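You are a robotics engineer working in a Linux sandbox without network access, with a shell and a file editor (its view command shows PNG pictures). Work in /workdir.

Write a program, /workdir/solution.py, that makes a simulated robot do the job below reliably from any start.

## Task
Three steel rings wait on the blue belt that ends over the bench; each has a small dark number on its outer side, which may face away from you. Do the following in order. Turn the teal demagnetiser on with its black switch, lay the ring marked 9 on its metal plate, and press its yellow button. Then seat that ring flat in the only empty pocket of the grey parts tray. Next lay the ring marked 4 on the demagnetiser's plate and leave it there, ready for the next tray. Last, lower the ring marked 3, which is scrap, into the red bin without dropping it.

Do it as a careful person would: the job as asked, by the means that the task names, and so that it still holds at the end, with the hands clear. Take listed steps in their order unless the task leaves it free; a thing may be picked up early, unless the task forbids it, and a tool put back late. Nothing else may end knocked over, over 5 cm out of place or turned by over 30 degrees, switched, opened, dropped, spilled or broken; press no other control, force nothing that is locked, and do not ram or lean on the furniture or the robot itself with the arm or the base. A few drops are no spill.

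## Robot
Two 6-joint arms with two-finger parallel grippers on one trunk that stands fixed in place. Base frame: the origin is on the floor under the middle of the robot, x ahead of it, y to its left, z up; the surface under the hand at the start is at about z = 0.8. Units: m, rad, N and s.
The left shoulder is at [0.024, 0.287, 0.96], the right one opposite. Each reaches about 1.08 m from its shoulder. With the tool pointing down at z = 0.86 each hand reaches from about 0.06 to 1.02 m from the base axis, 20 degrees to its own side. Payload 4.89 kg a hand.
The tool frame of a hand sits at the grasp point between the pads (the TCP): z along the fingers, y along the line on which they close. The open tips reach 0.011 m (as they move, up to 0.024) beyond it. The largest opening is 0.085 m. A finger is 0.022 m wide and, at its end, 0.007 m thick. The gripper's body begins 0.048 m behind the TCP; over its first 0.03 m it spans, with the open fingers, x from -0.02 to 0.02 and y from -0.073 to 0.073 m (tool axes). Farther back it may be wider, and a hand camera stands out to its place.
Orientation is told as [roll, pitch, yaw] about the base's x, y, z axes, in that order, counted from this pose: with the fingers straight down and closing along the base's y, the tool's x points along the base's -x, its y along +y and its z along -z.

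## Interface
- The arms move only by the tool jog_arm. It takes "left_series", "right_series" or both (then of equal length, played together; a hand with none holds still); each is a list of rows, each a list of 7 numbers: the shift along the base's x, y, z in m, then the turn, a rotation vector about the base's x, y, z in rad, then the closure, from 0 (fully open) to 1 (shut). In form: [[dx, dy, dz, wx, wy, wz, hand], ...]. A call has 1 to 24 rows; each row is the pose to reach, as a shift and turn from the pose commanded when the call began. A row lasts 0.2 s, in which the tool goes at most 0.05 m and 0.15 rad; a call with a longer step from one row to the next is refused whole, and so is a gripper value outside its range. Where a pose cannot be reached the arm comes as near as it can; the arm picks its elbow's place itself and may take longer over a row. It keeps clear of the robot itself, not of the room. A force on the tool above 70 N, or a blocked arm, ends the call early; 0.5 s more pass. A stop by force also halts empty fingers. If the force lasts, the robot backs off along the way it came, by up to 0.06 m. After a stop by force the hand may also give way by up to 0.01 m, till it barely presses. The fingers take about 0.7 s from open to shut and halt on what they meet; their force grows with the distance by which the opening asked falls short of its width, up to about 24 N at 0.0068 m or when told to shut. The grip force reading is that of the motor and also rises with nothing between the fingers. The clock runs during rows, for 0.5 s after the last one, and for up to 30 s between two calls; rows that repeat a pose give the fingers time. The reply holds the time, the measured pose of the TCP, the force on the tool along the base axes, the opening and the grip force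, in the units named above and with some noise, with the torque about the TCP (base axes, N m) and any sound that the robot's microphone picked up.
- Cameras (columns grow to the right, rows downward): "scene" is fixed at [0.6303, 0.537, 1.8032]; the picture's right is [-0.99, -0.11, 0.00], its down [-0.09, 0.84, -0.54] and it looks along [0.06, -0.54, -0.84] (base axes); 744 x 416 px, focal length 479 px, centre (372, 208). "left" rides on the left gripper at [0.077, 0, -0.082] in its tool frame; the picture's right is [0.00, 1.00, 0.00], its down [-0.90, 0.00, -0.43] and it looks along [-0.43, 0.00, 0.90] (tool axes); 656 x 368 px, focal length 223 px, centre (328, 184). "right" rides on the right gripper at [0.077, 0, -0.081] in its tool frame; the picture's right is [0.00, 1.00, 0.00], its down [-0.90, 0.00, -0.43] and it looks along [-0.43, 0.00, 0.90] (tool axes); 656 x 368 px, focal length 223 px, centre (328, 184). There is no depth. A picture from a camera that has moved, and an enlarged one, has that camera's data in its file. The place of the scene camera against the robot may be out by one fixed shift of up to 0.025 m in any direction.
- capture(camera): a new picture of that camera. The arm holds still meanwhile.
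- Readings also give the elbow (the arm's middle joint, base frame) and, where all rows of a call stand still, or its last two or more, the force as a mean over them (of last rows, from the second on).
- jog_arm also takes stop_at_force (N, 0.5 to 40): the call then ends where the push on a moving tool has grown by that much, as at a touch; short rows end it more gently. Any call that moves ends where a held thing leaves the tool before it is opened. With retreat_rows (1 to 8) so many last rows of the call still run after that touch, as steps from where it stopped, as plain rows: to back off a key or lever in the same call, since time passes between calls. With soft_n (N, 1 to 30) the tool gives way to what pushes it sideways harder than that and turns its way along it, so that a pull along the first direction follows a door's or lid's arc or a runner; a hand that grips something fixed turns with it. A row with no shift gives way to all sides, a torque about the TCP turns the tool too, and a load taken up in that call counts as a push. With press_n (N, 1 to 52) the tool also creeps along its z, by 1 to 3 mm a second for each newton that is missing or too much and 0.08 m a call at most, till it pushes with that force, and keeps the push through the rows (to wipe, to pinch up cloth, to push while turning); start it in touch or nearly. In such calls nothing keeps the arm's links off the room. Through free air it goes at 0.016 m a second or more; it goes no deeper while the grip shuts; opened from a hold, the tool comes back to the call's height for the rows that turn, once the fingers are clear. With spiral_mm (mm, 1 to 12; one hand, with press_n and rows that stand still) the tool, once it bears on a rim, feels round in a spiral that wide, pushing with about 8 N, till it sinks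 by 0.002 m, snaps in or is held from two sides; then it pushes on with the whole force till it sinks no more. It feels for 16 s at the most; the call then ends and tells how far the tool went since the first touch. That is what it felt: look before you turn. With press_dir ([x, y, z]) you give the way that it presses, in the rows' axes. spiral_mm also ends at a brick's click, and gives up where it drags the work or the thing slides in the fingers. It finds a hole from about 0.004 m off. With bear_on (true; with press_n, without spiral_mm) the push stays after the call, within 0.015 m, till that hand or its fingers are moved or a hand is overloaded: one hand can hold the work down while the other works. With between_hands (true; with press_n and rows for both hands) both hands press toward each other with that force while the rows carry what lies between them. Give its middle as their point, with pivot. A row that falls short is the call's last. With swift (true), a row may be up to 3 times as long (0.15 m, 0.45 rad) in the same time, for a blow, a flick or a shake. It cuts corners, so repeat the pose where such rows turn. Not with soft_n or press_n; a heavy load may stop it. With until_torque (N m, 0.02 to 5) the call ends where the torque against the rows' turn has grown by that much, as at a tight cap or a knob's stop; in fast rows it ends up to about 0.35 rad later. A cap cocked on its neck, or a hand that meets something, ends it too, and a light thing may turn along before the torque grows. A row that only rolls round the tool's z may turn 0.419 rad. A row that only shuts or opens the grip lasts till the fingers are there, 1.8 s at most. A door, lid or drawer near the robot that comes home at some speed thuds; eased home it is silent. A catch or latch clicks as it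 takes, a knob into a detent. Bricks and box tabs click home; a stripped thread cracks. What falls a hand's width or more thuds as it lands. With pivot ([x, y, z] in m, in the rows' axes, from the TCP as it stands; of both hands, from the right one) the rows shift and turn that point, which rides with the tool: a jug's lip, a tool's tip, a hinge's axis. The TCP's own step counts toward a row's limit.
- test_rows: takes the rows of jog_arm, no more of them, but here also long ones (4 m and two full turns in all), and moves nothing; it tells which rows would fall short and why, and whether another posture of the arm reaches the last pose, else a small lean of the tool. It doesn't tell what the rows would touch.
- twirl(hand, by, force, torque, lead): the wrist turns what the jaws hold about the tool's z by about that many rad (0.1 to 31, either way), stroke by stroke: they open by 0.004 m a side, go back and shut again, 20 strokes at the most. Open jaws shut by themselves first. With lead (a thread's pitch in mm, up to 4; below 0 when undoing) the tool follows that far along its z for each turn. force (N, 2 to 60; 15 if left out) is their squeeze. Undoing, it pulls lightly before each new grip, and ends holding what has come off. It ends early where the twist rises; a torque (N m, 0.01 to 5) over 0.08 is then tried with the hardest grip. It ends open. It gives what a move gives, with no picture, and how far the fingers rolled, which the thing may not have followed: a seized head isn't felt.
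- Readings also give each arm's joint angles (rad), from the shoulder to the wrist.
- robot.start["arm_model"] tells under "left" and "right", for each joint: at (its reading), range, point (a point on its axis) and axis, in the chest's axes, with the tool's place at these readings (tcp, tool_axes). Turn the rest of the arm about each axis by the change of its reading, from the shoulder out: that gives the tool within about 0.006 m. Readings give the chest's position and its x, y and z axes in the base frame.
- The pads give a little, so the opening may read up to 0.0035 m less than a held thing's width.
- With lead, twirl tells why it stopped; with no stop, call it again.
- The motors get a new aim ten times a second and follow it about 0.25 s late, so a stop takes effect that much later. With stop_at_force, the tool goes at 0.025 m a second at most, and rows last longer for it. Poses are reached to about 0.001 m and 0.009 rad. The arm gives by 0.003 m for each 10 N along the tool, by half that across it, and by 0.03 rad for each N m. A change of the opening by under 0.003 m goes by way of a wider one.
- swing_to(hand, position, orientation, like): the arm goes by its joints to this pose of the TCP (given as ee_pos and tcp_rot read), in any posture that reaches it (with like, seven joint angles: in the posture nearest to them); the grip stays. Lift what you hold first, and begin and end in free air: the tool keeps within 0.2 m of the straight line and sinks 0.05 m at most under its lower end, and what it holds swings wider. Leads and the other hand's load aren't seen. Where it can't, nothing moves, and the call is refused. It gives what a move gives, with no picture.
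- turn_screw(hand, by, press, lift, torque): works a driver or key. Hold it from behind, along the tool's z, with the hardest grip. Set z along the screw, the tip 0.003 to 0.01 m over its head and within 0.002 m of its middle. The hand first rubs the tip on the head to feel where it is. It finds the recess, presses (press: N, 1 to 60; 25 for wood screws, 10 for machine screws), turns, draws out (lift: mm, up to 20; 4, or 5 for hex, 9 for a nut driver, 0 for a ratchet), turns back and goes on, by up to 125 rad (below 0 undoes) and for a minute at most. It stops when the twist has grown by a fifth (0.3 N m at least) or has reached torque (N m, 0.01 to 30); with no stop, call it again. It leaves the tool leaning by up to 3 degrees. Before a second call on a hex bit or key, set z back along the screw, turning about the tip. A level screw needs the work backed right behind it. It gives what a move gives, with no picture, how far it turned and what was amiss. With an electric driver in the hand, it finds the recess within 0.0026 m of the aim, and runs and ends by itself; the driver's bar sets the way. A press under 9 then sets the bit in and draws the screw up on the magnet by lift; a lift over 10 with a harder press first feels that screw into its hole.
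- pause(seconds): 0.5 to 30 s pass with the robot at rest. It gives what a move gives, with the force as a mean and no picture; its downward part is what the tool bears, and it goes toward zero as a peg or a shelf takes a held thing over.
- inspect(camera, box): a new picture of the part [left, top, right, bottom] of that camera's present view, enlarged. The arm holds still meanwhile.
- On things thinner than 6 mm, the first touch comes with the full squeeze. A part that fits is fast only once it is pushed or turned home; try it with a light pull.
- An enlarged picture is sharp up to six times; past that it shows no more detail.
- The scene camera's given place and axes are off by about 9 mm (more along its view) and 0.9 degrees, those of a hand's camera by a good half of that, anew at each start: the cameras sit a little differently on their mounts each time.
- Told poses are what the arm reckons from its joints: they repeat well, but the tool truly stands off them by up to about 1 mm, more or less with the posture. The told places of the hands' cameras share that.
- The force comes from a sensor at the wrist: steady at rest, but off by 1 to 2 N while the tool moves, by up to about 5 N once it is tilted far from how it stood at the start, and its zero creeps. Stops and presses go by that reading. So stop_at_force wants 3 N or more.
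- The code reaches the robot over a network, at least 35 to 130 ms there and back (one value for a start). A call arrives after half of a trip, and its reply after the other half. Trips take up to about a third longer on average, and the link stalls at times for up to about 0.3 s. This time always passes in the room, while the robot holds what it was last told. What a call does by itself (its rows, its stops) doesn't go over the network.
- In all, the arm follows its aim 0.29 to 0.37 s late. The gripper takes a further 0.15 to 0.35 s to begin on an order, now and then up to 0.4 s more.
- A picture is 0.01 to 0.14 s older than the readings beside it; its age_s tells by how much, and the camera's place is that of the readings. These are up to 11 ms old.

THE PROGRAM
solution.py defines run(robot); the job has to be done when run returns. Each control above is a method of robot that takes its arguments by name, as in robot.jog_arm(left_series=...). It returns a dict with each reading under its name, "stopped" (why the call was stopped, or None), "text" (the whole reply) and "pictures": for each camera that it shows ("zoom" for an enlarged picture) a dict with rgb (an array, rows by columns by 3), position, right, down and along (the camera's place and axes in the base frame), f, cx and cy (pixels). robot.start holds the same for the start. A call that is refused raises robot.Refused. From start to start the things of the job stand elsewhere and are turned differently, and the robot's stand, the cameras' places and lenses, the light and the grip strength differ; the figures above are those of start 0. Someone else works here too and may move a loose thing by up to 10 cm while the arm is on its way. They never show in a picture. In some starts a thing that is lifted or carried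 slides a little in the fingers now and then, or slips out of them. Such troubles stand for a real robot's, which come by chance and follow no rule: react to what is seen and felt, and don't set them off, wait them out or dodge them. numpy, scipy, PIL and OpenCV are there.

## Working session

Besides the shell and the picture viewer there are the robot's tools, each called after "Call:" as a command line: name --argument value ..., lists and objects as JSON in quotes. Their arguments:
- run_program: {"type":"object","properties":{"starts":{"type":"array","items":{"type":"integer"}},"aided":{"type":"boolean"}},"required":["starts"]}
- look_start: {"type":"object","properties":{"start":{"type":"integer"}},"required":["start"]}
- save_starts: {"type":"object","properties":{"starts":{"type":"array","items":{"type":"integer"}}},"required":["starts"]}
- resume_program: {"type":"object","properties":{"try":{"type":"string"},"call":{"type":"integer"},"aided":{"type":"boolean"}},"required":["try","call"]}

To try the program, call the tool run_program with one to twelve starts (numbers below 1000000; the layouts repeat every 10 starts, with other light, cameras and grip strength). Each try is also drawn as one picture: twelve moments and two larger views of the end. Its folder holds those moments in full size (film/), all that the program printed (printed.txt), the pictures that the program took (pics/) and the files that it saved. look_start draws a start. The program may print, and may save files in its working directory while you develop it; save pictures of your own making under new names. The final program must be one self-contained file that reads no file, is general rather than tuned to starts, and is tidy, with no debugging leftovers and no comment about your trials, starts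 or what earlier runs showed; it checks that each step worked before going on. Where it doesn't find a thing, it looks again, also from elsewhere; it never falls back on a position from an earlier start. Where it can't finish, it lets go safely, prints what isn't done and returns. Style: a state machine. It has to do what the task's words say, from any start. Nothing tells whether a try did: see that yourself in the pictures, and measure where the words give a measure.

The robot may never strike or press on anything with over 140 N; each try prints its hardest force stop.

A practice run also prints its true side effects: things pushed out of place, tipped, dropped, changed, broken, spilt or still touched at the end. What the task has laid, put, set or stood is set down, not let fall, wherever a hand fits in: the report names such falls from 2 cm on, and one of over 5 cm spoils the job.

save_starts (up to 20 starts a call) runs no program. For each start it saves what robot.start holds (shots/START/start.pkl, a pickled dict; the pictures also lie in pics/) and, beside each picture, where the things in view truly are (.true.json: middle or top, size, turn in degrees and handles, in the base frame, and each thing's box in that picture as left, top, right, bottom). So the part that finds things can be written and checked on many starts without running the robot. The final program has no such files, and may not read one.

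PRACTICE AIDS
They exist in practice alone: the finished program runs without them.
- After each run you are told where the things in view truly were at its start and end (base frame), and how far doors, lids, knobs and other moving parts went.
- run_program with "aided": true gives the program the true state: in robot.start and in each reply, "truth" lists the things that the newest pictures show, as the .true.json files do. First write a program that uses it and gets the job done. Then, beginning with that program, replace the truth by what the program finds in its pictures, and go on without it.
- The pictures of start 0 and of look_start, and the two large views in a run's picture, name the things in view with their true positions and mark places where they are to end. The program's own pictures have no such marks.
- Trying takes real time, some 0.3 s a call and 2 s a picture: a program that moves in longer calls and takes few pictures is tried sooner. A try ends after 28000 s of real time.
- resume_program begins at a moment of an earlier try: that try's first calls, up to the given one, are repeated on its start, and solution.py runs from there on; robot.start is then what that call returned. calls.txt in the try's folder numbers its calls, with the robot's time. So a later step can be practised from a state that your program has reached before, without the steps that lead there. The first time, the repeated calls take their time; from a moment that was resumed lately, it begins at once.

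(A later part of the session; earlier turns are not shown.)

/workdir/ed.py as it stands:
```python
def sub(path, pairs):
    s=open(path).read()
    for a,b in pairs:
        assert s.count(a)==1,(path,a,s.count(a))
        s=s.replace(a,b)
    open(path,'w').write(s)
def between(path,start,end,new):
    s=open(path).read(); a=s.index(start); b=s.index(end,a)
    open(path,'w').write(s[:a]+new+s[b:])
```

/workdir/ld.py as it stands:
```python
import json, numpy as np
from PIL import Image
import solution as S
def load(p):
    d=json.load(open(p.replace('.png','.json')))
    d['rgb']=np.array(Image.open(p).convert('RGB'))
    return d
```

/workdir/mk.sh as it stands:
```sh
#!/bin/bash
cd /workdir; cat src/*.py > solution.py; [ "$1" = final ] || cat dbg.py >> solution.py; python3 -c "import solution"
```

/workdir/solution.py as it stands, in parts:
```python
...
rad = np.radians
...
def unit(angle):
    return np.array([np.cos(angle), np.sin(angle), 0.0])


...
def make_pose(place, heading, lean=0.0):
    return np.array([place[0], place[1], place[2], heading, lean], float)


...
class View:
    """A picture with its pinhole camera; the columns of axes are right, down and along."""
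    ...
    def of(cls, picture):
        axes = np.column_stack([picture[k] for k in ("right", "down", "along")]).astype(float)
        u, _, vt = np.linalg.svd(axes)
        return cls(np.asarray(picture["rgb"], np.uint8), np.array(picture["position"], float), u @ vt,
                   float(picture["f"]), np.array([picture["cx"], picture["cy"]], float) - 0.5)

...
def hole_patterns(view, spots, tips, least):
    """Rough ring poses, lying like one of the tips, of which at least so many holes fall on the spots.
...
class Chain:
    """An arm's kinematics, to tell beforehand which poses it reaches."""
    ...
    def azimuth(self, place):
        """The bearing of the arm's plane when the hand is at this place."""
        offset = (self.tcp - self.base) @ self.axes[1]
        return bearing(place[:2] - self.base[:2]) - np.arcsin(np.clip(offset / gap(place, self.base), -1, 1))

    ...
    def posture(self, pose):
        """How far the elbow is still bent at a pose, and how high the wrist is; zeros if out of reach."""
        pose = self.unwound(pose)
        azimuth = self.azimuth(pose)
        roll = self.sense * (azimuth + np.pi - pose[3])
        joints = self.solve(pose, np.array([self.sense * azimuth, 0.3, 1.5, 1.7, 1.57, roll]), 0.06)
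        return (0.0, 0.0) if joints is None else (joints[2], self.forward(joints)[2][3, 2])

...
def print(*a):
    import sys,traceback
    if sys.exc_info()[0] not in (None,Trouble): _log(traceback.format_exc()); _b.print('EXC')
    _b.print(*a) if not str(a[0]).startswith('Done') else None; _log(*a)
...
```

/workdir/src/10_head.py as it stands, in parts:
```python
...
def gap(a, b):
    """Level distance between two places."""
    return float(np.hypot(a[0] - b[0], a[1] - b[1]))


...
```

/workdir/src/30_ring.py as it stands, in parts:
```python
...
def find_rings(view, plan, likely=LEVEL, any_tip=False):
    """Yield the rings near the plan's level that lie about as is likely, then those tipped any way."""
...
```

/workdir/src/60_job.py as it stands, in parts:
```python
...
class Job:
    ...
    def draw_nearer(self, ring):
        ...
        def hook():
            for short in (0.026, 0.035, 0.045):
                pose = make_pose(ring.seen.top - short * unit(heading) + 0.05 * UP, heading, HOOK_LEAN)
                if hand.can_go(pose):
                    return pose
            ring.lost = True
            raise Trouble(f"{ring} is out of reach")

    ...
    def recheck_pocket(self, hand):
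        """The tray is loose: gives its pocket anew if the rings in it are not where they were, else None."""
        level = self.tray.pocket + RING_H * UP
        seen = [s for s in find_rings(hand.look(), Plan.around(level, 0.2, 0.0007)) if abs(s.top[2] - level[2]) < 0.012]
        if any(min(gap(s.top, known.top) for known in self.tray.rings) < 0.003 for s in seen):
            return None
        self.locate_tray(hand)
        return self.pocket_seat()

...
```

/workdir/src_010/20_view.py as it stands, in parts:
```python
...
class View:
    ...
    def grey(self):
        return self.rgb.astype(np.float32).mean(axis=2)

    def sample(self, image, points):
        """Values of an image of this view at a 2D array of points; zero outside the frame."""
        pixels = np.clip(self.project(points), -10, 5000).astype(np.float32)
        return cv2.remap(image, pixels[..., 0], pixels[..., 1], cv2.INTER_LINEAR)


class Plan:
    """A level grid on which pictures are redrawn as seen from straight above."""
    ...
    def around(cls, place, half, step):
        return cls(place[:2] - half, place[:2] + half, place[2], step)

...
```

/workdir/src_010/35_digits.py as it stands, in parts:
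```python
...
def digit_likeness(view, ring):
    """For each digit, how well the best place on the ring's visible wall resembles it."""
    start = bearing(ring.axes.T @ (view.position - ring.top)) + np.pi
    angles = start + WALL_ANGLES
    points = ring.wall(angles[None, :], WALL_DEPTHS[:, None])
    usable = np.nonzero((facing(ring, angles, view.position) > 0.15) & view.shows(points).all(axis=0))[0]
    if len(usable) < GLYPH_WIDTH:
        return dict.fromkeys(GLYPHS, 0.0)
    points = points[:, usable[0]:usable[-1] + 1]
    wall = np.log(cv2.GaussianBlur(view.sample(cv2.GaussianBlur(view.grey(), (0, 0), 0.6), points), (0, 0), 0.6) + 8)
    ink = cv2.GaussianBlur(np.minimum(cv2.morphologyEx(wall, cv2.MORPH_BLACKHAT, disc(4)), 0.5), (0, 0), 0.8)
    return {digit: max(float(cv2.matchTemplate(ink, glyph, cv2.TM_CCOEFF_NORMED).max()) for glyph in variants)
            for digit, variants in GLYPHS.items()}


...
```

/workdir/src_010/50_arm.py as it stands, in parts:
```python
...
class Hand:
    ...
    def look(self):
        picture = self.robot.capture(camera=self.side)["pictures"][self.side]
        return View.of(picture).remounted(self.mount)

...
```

Call:
run_program --starts '[2,12,0]'

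```text
start 2: the program ran to its end; ended at 52 s after 32 calls; force stops 0; side effects: none; picture: runs/013_start2/film.png
truly, at the start (base frame, m): demagnetiser switch middle [0.772, 0.28, 0.862], turned to 0.0 degrees (shut 0.0, open 60.0); steel ring middle [1.107, -0.283, 0.893], turned 177.0 degrees; demagnetiser plate top [0.77, 0.15, 0.85], turned -90.0 degrees; demagnetiser pulse button middle [0.718, 0.268, 0.856], slid to -0.0 (shut 0.0, open 0.004); third tray pocket top [0.509, 0.107, 0.805], turned -90.0 degrees; steel ring middle [0.679, -0.269, 0.893], turned -86.0 degrees; steel ring middle [0.504, -0.257, 0.893], turned -167.0 degrees; reject bin top [0.314, -0.358, 0.804], turned 170.0 degrees; steel ring middle [0.509, 0.2, 0.818], turned -90.0 degrees; steel ring middle [0.509, 0.293, 0.818], turned -90.0 degrees; steel ring middle [0.602, 0.2, 0.818], turned -22.0 degrees; steel ring middle [0.602, 0.293, 0.818], turned -39.0 degrees; parts tray middle [0.555, 0.2, 0.809], turned -90.0 degrees; steel ring middle [0.602, 0.107, 0.818], turned -90.0 degrees; bench scale tare button middle [0.474, 0.415, 0.819], slid to -0.0 (shut 0.0, open 0.002); bench scale middle [0.56, 0.47, 0.809], turned -90.0 degrees
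truly, at the end (base frame, m): demagnetiser switch middle [0.772, 0.28, 0.862], turned to 0.0 degrees (shut 0.0, open 60.0); steel ring middle [1.038, -0.285, 0.893], turned 175.0 degrees; demagnetiser plate top [0.77, 0.15, 0.85], turned -90.0 degrees; demagnetiser pulse button middle [0.718, 0.268, 0.856], slid to -0.0 (shut 0.0, open 0.004); third tray pocket top [0.509, 0.107, 0.805], turned -90.0 degrees; steel ring middle [0.679, -0.269, 0.893], turned -86.0 degrees; steel ring middle [0.504, -0.257, 0.893], turned -167.0 degrees; reject bin top [0.314, -0.358, 0.804], turned 170.0 degrees; ramp roller middle [1.023, -0.441, 0.859], turned to 0.0 degrees (shut 0.0, open 360.0); ramp roller middle [1.014, -0.441, 0.858], turned to 0.0 degrees (shut 0.0, open 360.0); ramp roller middle [1.033, -0.441, 0.861], turned to 0.0 degrees (shut 0.0, open 360.0); ramp roller middle [1.005, -0.441, 0.856], turned to 0.0 degrees (shut 0.0, open 360.0); ramp roller middle [1.042, -0.441, 0.862], turned to 0.0 degrees (shut 0.0, open 360.0); ramp roller middle [0.996, -0.441, 0.854], turned to 0.0 degrees (shut 0.0, open 360.0); ramp roller middle [1.051, -0.441, 0.864], turned to 0.0 degrees (shut 0.0, open 360.0); ramp roller middle [0.986, -0.441, 0.853], turned to 0.0 degrees (shut 0.0, open 360.0)
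truly, parts that move: demagnetiser switch turns from 0 (shut) to 60 (open) degrees: 0 at the start, 0 to 0 on the way, 0 at the end; demagnetiser pulse button slides from 0 (shut) to 4 (open) mm: -0 at the start, -0 to -0 on the way, -0 at the end; bench scale tare button slides from 0 (shut) to 2 (open) mm: -0 at the start, -0 to -0 on the way, -0 at the end; ramp roller turns from 0 (shut) to 360 (open) degrees: 0 at the start, 0 to 0 on the way, 0 at the end; ramp roller turns from 0 (shut) to 360 (open) degrees: 0 at the start, 0 to 0 on the way, 0 at the end; ramp roller turns from 0 (shut) to 360 (open) degrees: 0 at the start, 0 to 0 on the way, 0 at the end; ramp roller turns from 0 (shut) to 360 (open) degrees: 0 at the start, 0 to 0 on the way, 0 at the end; ramp roller turns from 0 (shut) to 360 (open) degrees: 0 at the start, 0 to 0 on the way, 0 at the end
short 0.026 [ 1.105 -0.283  0.906] [ 1.037 -0.285  0.905] 0.2

start 12: the program ran to its end; ended at 52 s after 32 calls; force stops 0; side effects: none; picture: runs/013_start12/film.png
truly, at the start (base frame, m): demagnetiser switch middle [0.772, 0.28, 0.862], turned to 0.0 degrees (shut 0.0, open 60.0); steel ring middle [1.107, -0.283, 0.893], turned 177.0 degrees; demagnetiser plate top [0.77, 0.15, 0.85], turned -90.0 degrees; demagnetiser pulse button middle [0.718, 0.268, 0.856], slid to -0.0 (shut 0.0, open 0.004); third tray pocket top [0.509, 0.107, 0.805], turned -90.0 degrees; steel ring middle [0.679, -0.269, 0.893], turned -86.0 degrees; steel ring middle [0.504, -0.257, 0.893], turned -167.0 degrees; steel ring middle [0.509, 0.2, 0.818], turned -90.0 degrees; steel ring middle [0.602, 0.2, 0.818], turned -22.0 degrees; parts tray middle [0.555, 0.2, 0.809], turned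 -90.0 degrees; steel ring middle [0.509, 0.293, 0.818], turned -90.0 degrees; steel ring middle [0.602, 0.107, 0.818], turned -90.0 degrees; steel ring middle [0.602, 0.293, 0.818], turned -39.0 degrees; bench scale tare button middle [0.474, 0.415, 0.819], slid to -0.0 (shut 0.0, open 0.002); reject bin middle [0.314, -0.358, 0.862], turned 170.0 degrees
truly, at the end (base frame, m): demagnetiser switch middle [0.772, 0.28, 0.862], turned to 0.0 degrees (shut 0.0, open 60.0); steel ring middle [1.107, -0.283, 0.893], turned 177.0 degrees; demagnetiser plate top [0.77, 0.15, 0.85], turned -90.0 degrees; demagnetiser pulse button middle [0.718, 0.268, 0.856], slid to -0.0 (shut 0.0, open 0.004); third tray pocket top [0.509, 0.107, 0.805], turned -90.0 degrees; steel ring middle [0.679, -0.269, 0.893], turned -86.0 degrees; steel ring middle [0.504, -0.257, 0.893], turned -167.0 degrees; ramp roller middle [1.005, -0.441, 0.856], turned to 0.0 degrees (shut 0.0, open 360.0); ramp roller middle [0.996, -0.441, 0.854], turned to 0.0 degrees (shut 0.0, open 360.0); ramp roller middle [1.014, -0.441, 0.858], turned to 0.0 degrees (shut 0.0, open 360.0); ramp roller middle [0.986, -0.441, 0.853], turned to 0.0 degrees (shut 0.0, open 360.0); ramp roller middle [1.023, -0.441, 0.859], turned to 0.0 degrees (shut 0.0, open 360.0); ramp roller middle [0.977, -0.441, 0.851], turned to 0.0 degrees (shut 0.0, open 360.0); ramp roller middle [1.033, -0.441, 0.861], turned to 0.0 degrees (shut 0.0, open 360.0); ramp roller middle [0.968, -0.441, 0.85], turned to 0.0 degrees (shut 0.0, open 360.0); ramp roller middle [1.042, -0.441, 0.862], turned to 0.0 degrees (shut 0.0, open 360.0)
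truly, parts that move: demagnetiser switch turns from 0 (shut) to 60 (open) degrees: 0 at the start, 0 to 0 on the way, 0 at the end; demagnetiser pulse button slides from 0 (shut) to 4 (open) mm: -0 at the start, -0 to -0 on the way, -0 at the end; bench scale tare button slides from 0 (shut) to 2 (open) mm: -0 at the start, -0 to -0 on the way, -0 at the end; spray bottle trigger turns from 0 (shut) to 20 (open) degrees: -0 at the start, -0 to -0 on the way, -0 at the end; ramp roller turns from 0 (shut) to 360 (open) degrees: 0 at the start, 0 to 0 on the way, 0 at the end; ramp roller turns from 0 (shut) to 360 (open) degrees: 0 at the start, 0 to 0 on the way, 0 at the end; ramp roller turns from 0 (shut) to 360 (open) degrees: 0 at the start, 0 to 0 on the way, 0 at the end; ramp roller turns from 0 (shut) to 360 (open) degrees: 0 at the start, 0 to 0 on the way, 0 at the end
draw_nearer: an unread ring is not where it was
short 0.045 [ 1.106 -0.284  0.906] [ 1.026 -0.282  0.905] 0.1

start 0: the program ran to its end; ended at 46 s after 28 calls; force stops 0; side effects: none; picture: runs/013_start0/film.png
truly, at the start (base frame, m): demagnetiser switch middle [0.822, 0.33, 0.862], turned to 0.0 degrees (shut 0.0, open 60.0); steel ring middle [1.081, -0.205, 0.893], turned 83.0 degrees; demagnetiser plate top [0.82, 0.2, 0.85], turned -90.0 degrees; demagnetiser pulse button middle [0.768, 0.318, 0.856], slid to -0.0 (shut 0.0, open 0.004); third tray pocket top [0.559, 0.157, 0.805], turned -90.0 degrees; steel ring middle [0.745, -0.216, 0.893], turned 111.0 degrees; steel ring middle [0.581, -0.218, 0.893], turned 106.0 degrees; reject bin top [0.323, -0.296, 0.804], turned -154.0 degrees; reject bin middle [0.323, -0.296, 0.862], turned -154.0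 degrees; steel ring middle [0.559, 0.25, 0.818], turned -90.0 degrees
truly, at the end (base frame, m): demagnetiser switch middle [0.822, 0.33, 0.862], turned to 0.0 degrees (shut 0.0, open 60.0); steel ring middle [1.003, -0.205, 0.893], turned 82.0 degrees; demagnetiser plate top [0.82, 0.2, 0.85], turned -90.0 degrees; demagnetiser pulse button middle [0.768, 0.318, 0.856], slid to -0.0 (shut 0.0, open 0.004); third tray pocket top [0.559, 0.157, 0.805], turned -90.0 degrees; steel ring middle [0.745, -0.216, 0.893], turned 111.0 degrees; steel ring middle [0.581, -0.218, 0.893], turned 106.0 degrees; reject bin top [0.323, -0.296, 0.804], turned -154.0 degrees; ramp roller middle [1.018, -0.391, 0.85], turned to 0.0 degrees (shut 0.0, open 360.0); ramp roller middle [1.027, -0.391, 0.851], turned to 0.0 degrees (shut 0.0, open 360.0); ramp roller middle [1.036, -0.391, 0.853], turned to 0.0 degrees (shut 0.0, open 360.0); ramp roller middle [1.046, -0.391, 0.854], turned to 0.0 degrees (shut 0.0, open 360.0); ramp roller middle [1.055, -0.391, 0.856], turned to 0.0 degrees (shut 0.0, open 360.0); ramp roller middle [1.064, -0.391, 0.858], turned to 0.0 degrees (shut 0.0, open 360.0); ramp roller middle [1.073, -0.391, 0.859], turned to 0.0 degrees (shut 0.0, open 360.0); ramp roller middle [1.083, -0.391, 0.861], turned to 0.0 degrees (shut 0.0, open 360.0)
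truly, parts that move: demagnetiser switch turns from 0 (shut) to 60 (open) degrees: 0 at the start, 0 to 0 on the way, 0 at the end; demagnetiser pulse button slides from 0 (shut) to 4 (open) mm: -0 at the start, -0 to -0 on the way, -0 at the end; bench scale tare button slides from 0 (shut) to 2 (open) mm: -0 at the start, -0 to -0 on the way, -0 at the end; ramp roller turns from 0 (shut) to 360 (open) degrees: 0 at the start, 0 to 0 on the way, 0 at the end; ramp roller turns from 0 (shut) to 360 (open) degrees: 0 at the start, 0 to 0 on the way, 0 at the end; ramp roller turns from 0 (shut) to 360 (open) degrees: 0 at the start, 0 to 0 on the way, 0 at the end; ramp roller turns from 0 (shut) to 360 (open) degrees: 0 at the start, 0 to 0 on the way, 0 at the end; ramp roller turns from 0 (shut) to 360 (open) degrees: 0 at the start, 0 to 0 on the way, 0 at the end
short 0.035 [ 1.082 -0.206  0.905] [ 1.003 -0.205  0.906] 0.2
```

```bash
cd /workdir && tail -9 runs/013_start12/trace.txt | cut -c1-220; echo; tail -8 runs/013_start2/trace.txt | cut -c1-220; ls runs/013_start12/pics | tail -22 | tr '\n' ' '
```

```text
   . set_opening r t=38 (0.0,) -> 0.0000 grip 33.3 F[ 1.1 -1.5  1.9] 
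   . jog r t=41 [1.0627 -0.2942 0.9362 | 15 56.5] F[ 1.  -1.2  1.4] M[0.1  0.28 0.17] op 0.0000 {'stop_at_force': 8}   
   . jog r t=44 [1.0623 -0.2944 0.9281 | 15 57.5] F[ 1.7 -0.8  3.1] M[0.07 0.31 0.12] op 0.0000 {'stop_at_force': 8} stopped in row 10 (right hand): touch;  lies on the row's line, as far  
   . jog r t=48 [0.9832 -0.2937 0.9278 | 15 57.2] F[ 1.7 -0.7  1.1] M[0.06 0.31 0.1 ] op 0.0000 {'stop_at_force': 25}   
   . jog r t=50 [0.9833 -0.2939 0.9746 | 15 57.2] F[ 0.6 -1.5  1.3] M[0.11 0.26 0.16] op 0.0000    
   . set_opening r t=52 (0.085,) -> 0.0851 grip 0.0 F[ 1.  -1.   0.9] 
   . sight None at [ 1.026 -0.282  0.905] 
draw_nearer: an unread ring is not where it was
short 0.045 [ 1.106 -0.284  0.906] [ 1.026 -0.282  0.905] 0.1

   . set_opening r t=37 (0.0,) -> 0.0000 grip 26.6 F[-0.1 -1.   1.2] 
   . jog r t=40 [1.0804 -0.2904 0.9372 | 15 57.4] F[ 0.4 -0.2  1.6] M[-0.07  0.26  0.06] op 0.0000 {'stop_at_force': 8}   
   . jog r t=43 [1.0803 -0.2899 0.9180 | 15 57.4] F[-0.4 -0.4  0.9] M[-0.01  0.12  0.06] op 0.0000 {'stop_at_force': 8}   
   . jog r t=47 [1.0020 -0.2902 0.9231 | 15 57.8] F[ 6.2 -0.5 11.2] M[ 0.07 -0.05  0.08] op 0.0000 {'stop_at_force': 25}   
   . jog r t=49 [1.0006 -0.2904 0.9696 | 15 57.0] F[-0.7 -0.6  1.2] M[-0.02  0.12  0.06] op 0.0000    
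   . set_opening r t=51 (0.085,) -> 0.0853 grip 0.1 F[-0.8 -0.8  1. ] 
   . sight (1.0370 -0.2853 0.9053 y175 t0.2) 
short 0.026 [ 1.105 -0.283  0.906] [ 1.037 -0.285  0.905] 0.2
005_right.json 005_right.png 007_right.json 007_right.png 010_zoom.json 010_zoom.png 012_zoom.json 012_zoom.png 015_zoom.json 015_zoom.png 017_zoom.json 017_zoom.png 020_zoom.json 020_zoom.png 023_right.json 023_right.png 026_right.json 026_right.png 029_zoom.json 029_zoom.png 040_zoom.json 040_zoom.png 
```

```bash
cd /workdir && python3 - <<'E'
from ed import sub
sub('src/60_job.py',[("for short in (0.026, 0.035, 0.045):","for short in (0.026, 0.031, 0.036):")])
E
./mk.sh final && awk 'length>116{print FILENAME": "FNR": "length}' src/*.py; python3 -m pyflakes solution.py 2>&1 | head; python3 - <<'E'
import numpy as np, solution as S
from ld import load
v=S.View.of(load('runs/010_start22/pics/014_zoom.png'))
spots=np.array([[0.5,0.1,0.83],[0.6,0.1,0.83],[0.7,0.3,0.83],[0.5,0.4,0.83]])
print(list(S.hole_patterns(v,spots,[S.LEVEL],4)),list(S.hole_patterns(v,spots,S.TIPS,5)),list(S.hole_patterns(v,spots,[],5)))
import pickle,glob
st=pickle.load(open(sorted(glob.glob('shots/*/start.pkl'))[0],'rb'))
ch=S.Chain(st['arm_model']['right'],np.array(st['chest position']))
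for y in (-0.2,-0.27,-0.33):
  for short in (0.026,0.036):
    xs=[x for x in np.arange(1.05,1.25,0.002) if ch.posture(S.make_pose(np.array([x,y,0.956])-short*S.unit(ch.azimuth(np.array([x,y,0]))+S.rad(15)),ch.azimuth(np.array([x,y,0]))+S.rad(15),S.HOOK_LEAN))[0]>S.LEAST_BEND]
    print(y,short,max(xs))
E
```

```text
src/35_digits.py: 50: 117
src/60_job.py: 751: 120
python3.13: No module named pyflakes
[] [] []
-0.2 0.026 1.1400000000000001
-0.2 0.036 1.1500000000000001
-0.27 0.026 1.1520000000000001
-0.27 0.036 1.1620000000000001
-0.33 0.026 1.1600000000000001
-0.33 0.036 1.1700000000000002
```

```bash
cd /workdir && python3 - <<'E'
from ed import sub
sub('src/35_digits.py',[("""    wall = np.log(cv2.GaussianBlur(view.sample(cv2.GaussianBlur(view.grey(), (0, 0), 0.6), points), (0, 0), 0.6) + 8)
""","""    wall = view.sample(cv2.GaussianBlur(view.grey(), (0, 0), 0.6), points)
    wall = np.log(cv2.GaussianBlur(wall, (0, 0), 0.6) + 8)
""")])
sub('src/60_job.py',[("""        seen = [s for s in find_rings(hand.look(), Plan.around(level, 0.2, 0.0007)) if abs(s.top[2] - level[2]) < 0.012]
        if any(min(gap(s.top, known.top) for known in self.tray.rings) < 0.003 for s in seen):
            return None
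""","""        for seen in find_rings(hand.look(), Plan.around(level, 0.2, 0.0007)):
            if abs(seen.top[2] - level[2]) < 0.012 and any(gap(seen.top, old.top) < 0.003 for old in self.tray.rings):
                return None
""".replace("""            if abs(seen.top[2] - level[2]) < 0.012 and any(gap(seen.top, old.top) < 0.003 for old in self.tray.rings):
""","""            in_place = any(gap(seen.top, known.top) < 0.003 for known in self.tray.rings)
            if in_place and abs(seen.top[2] - level[2]) < 0.012:
"""))])
E
./mk.sh && awk 'length>116{print FILENAME": "FNR": "length}' src/*.py
```

```text
(no output)
```

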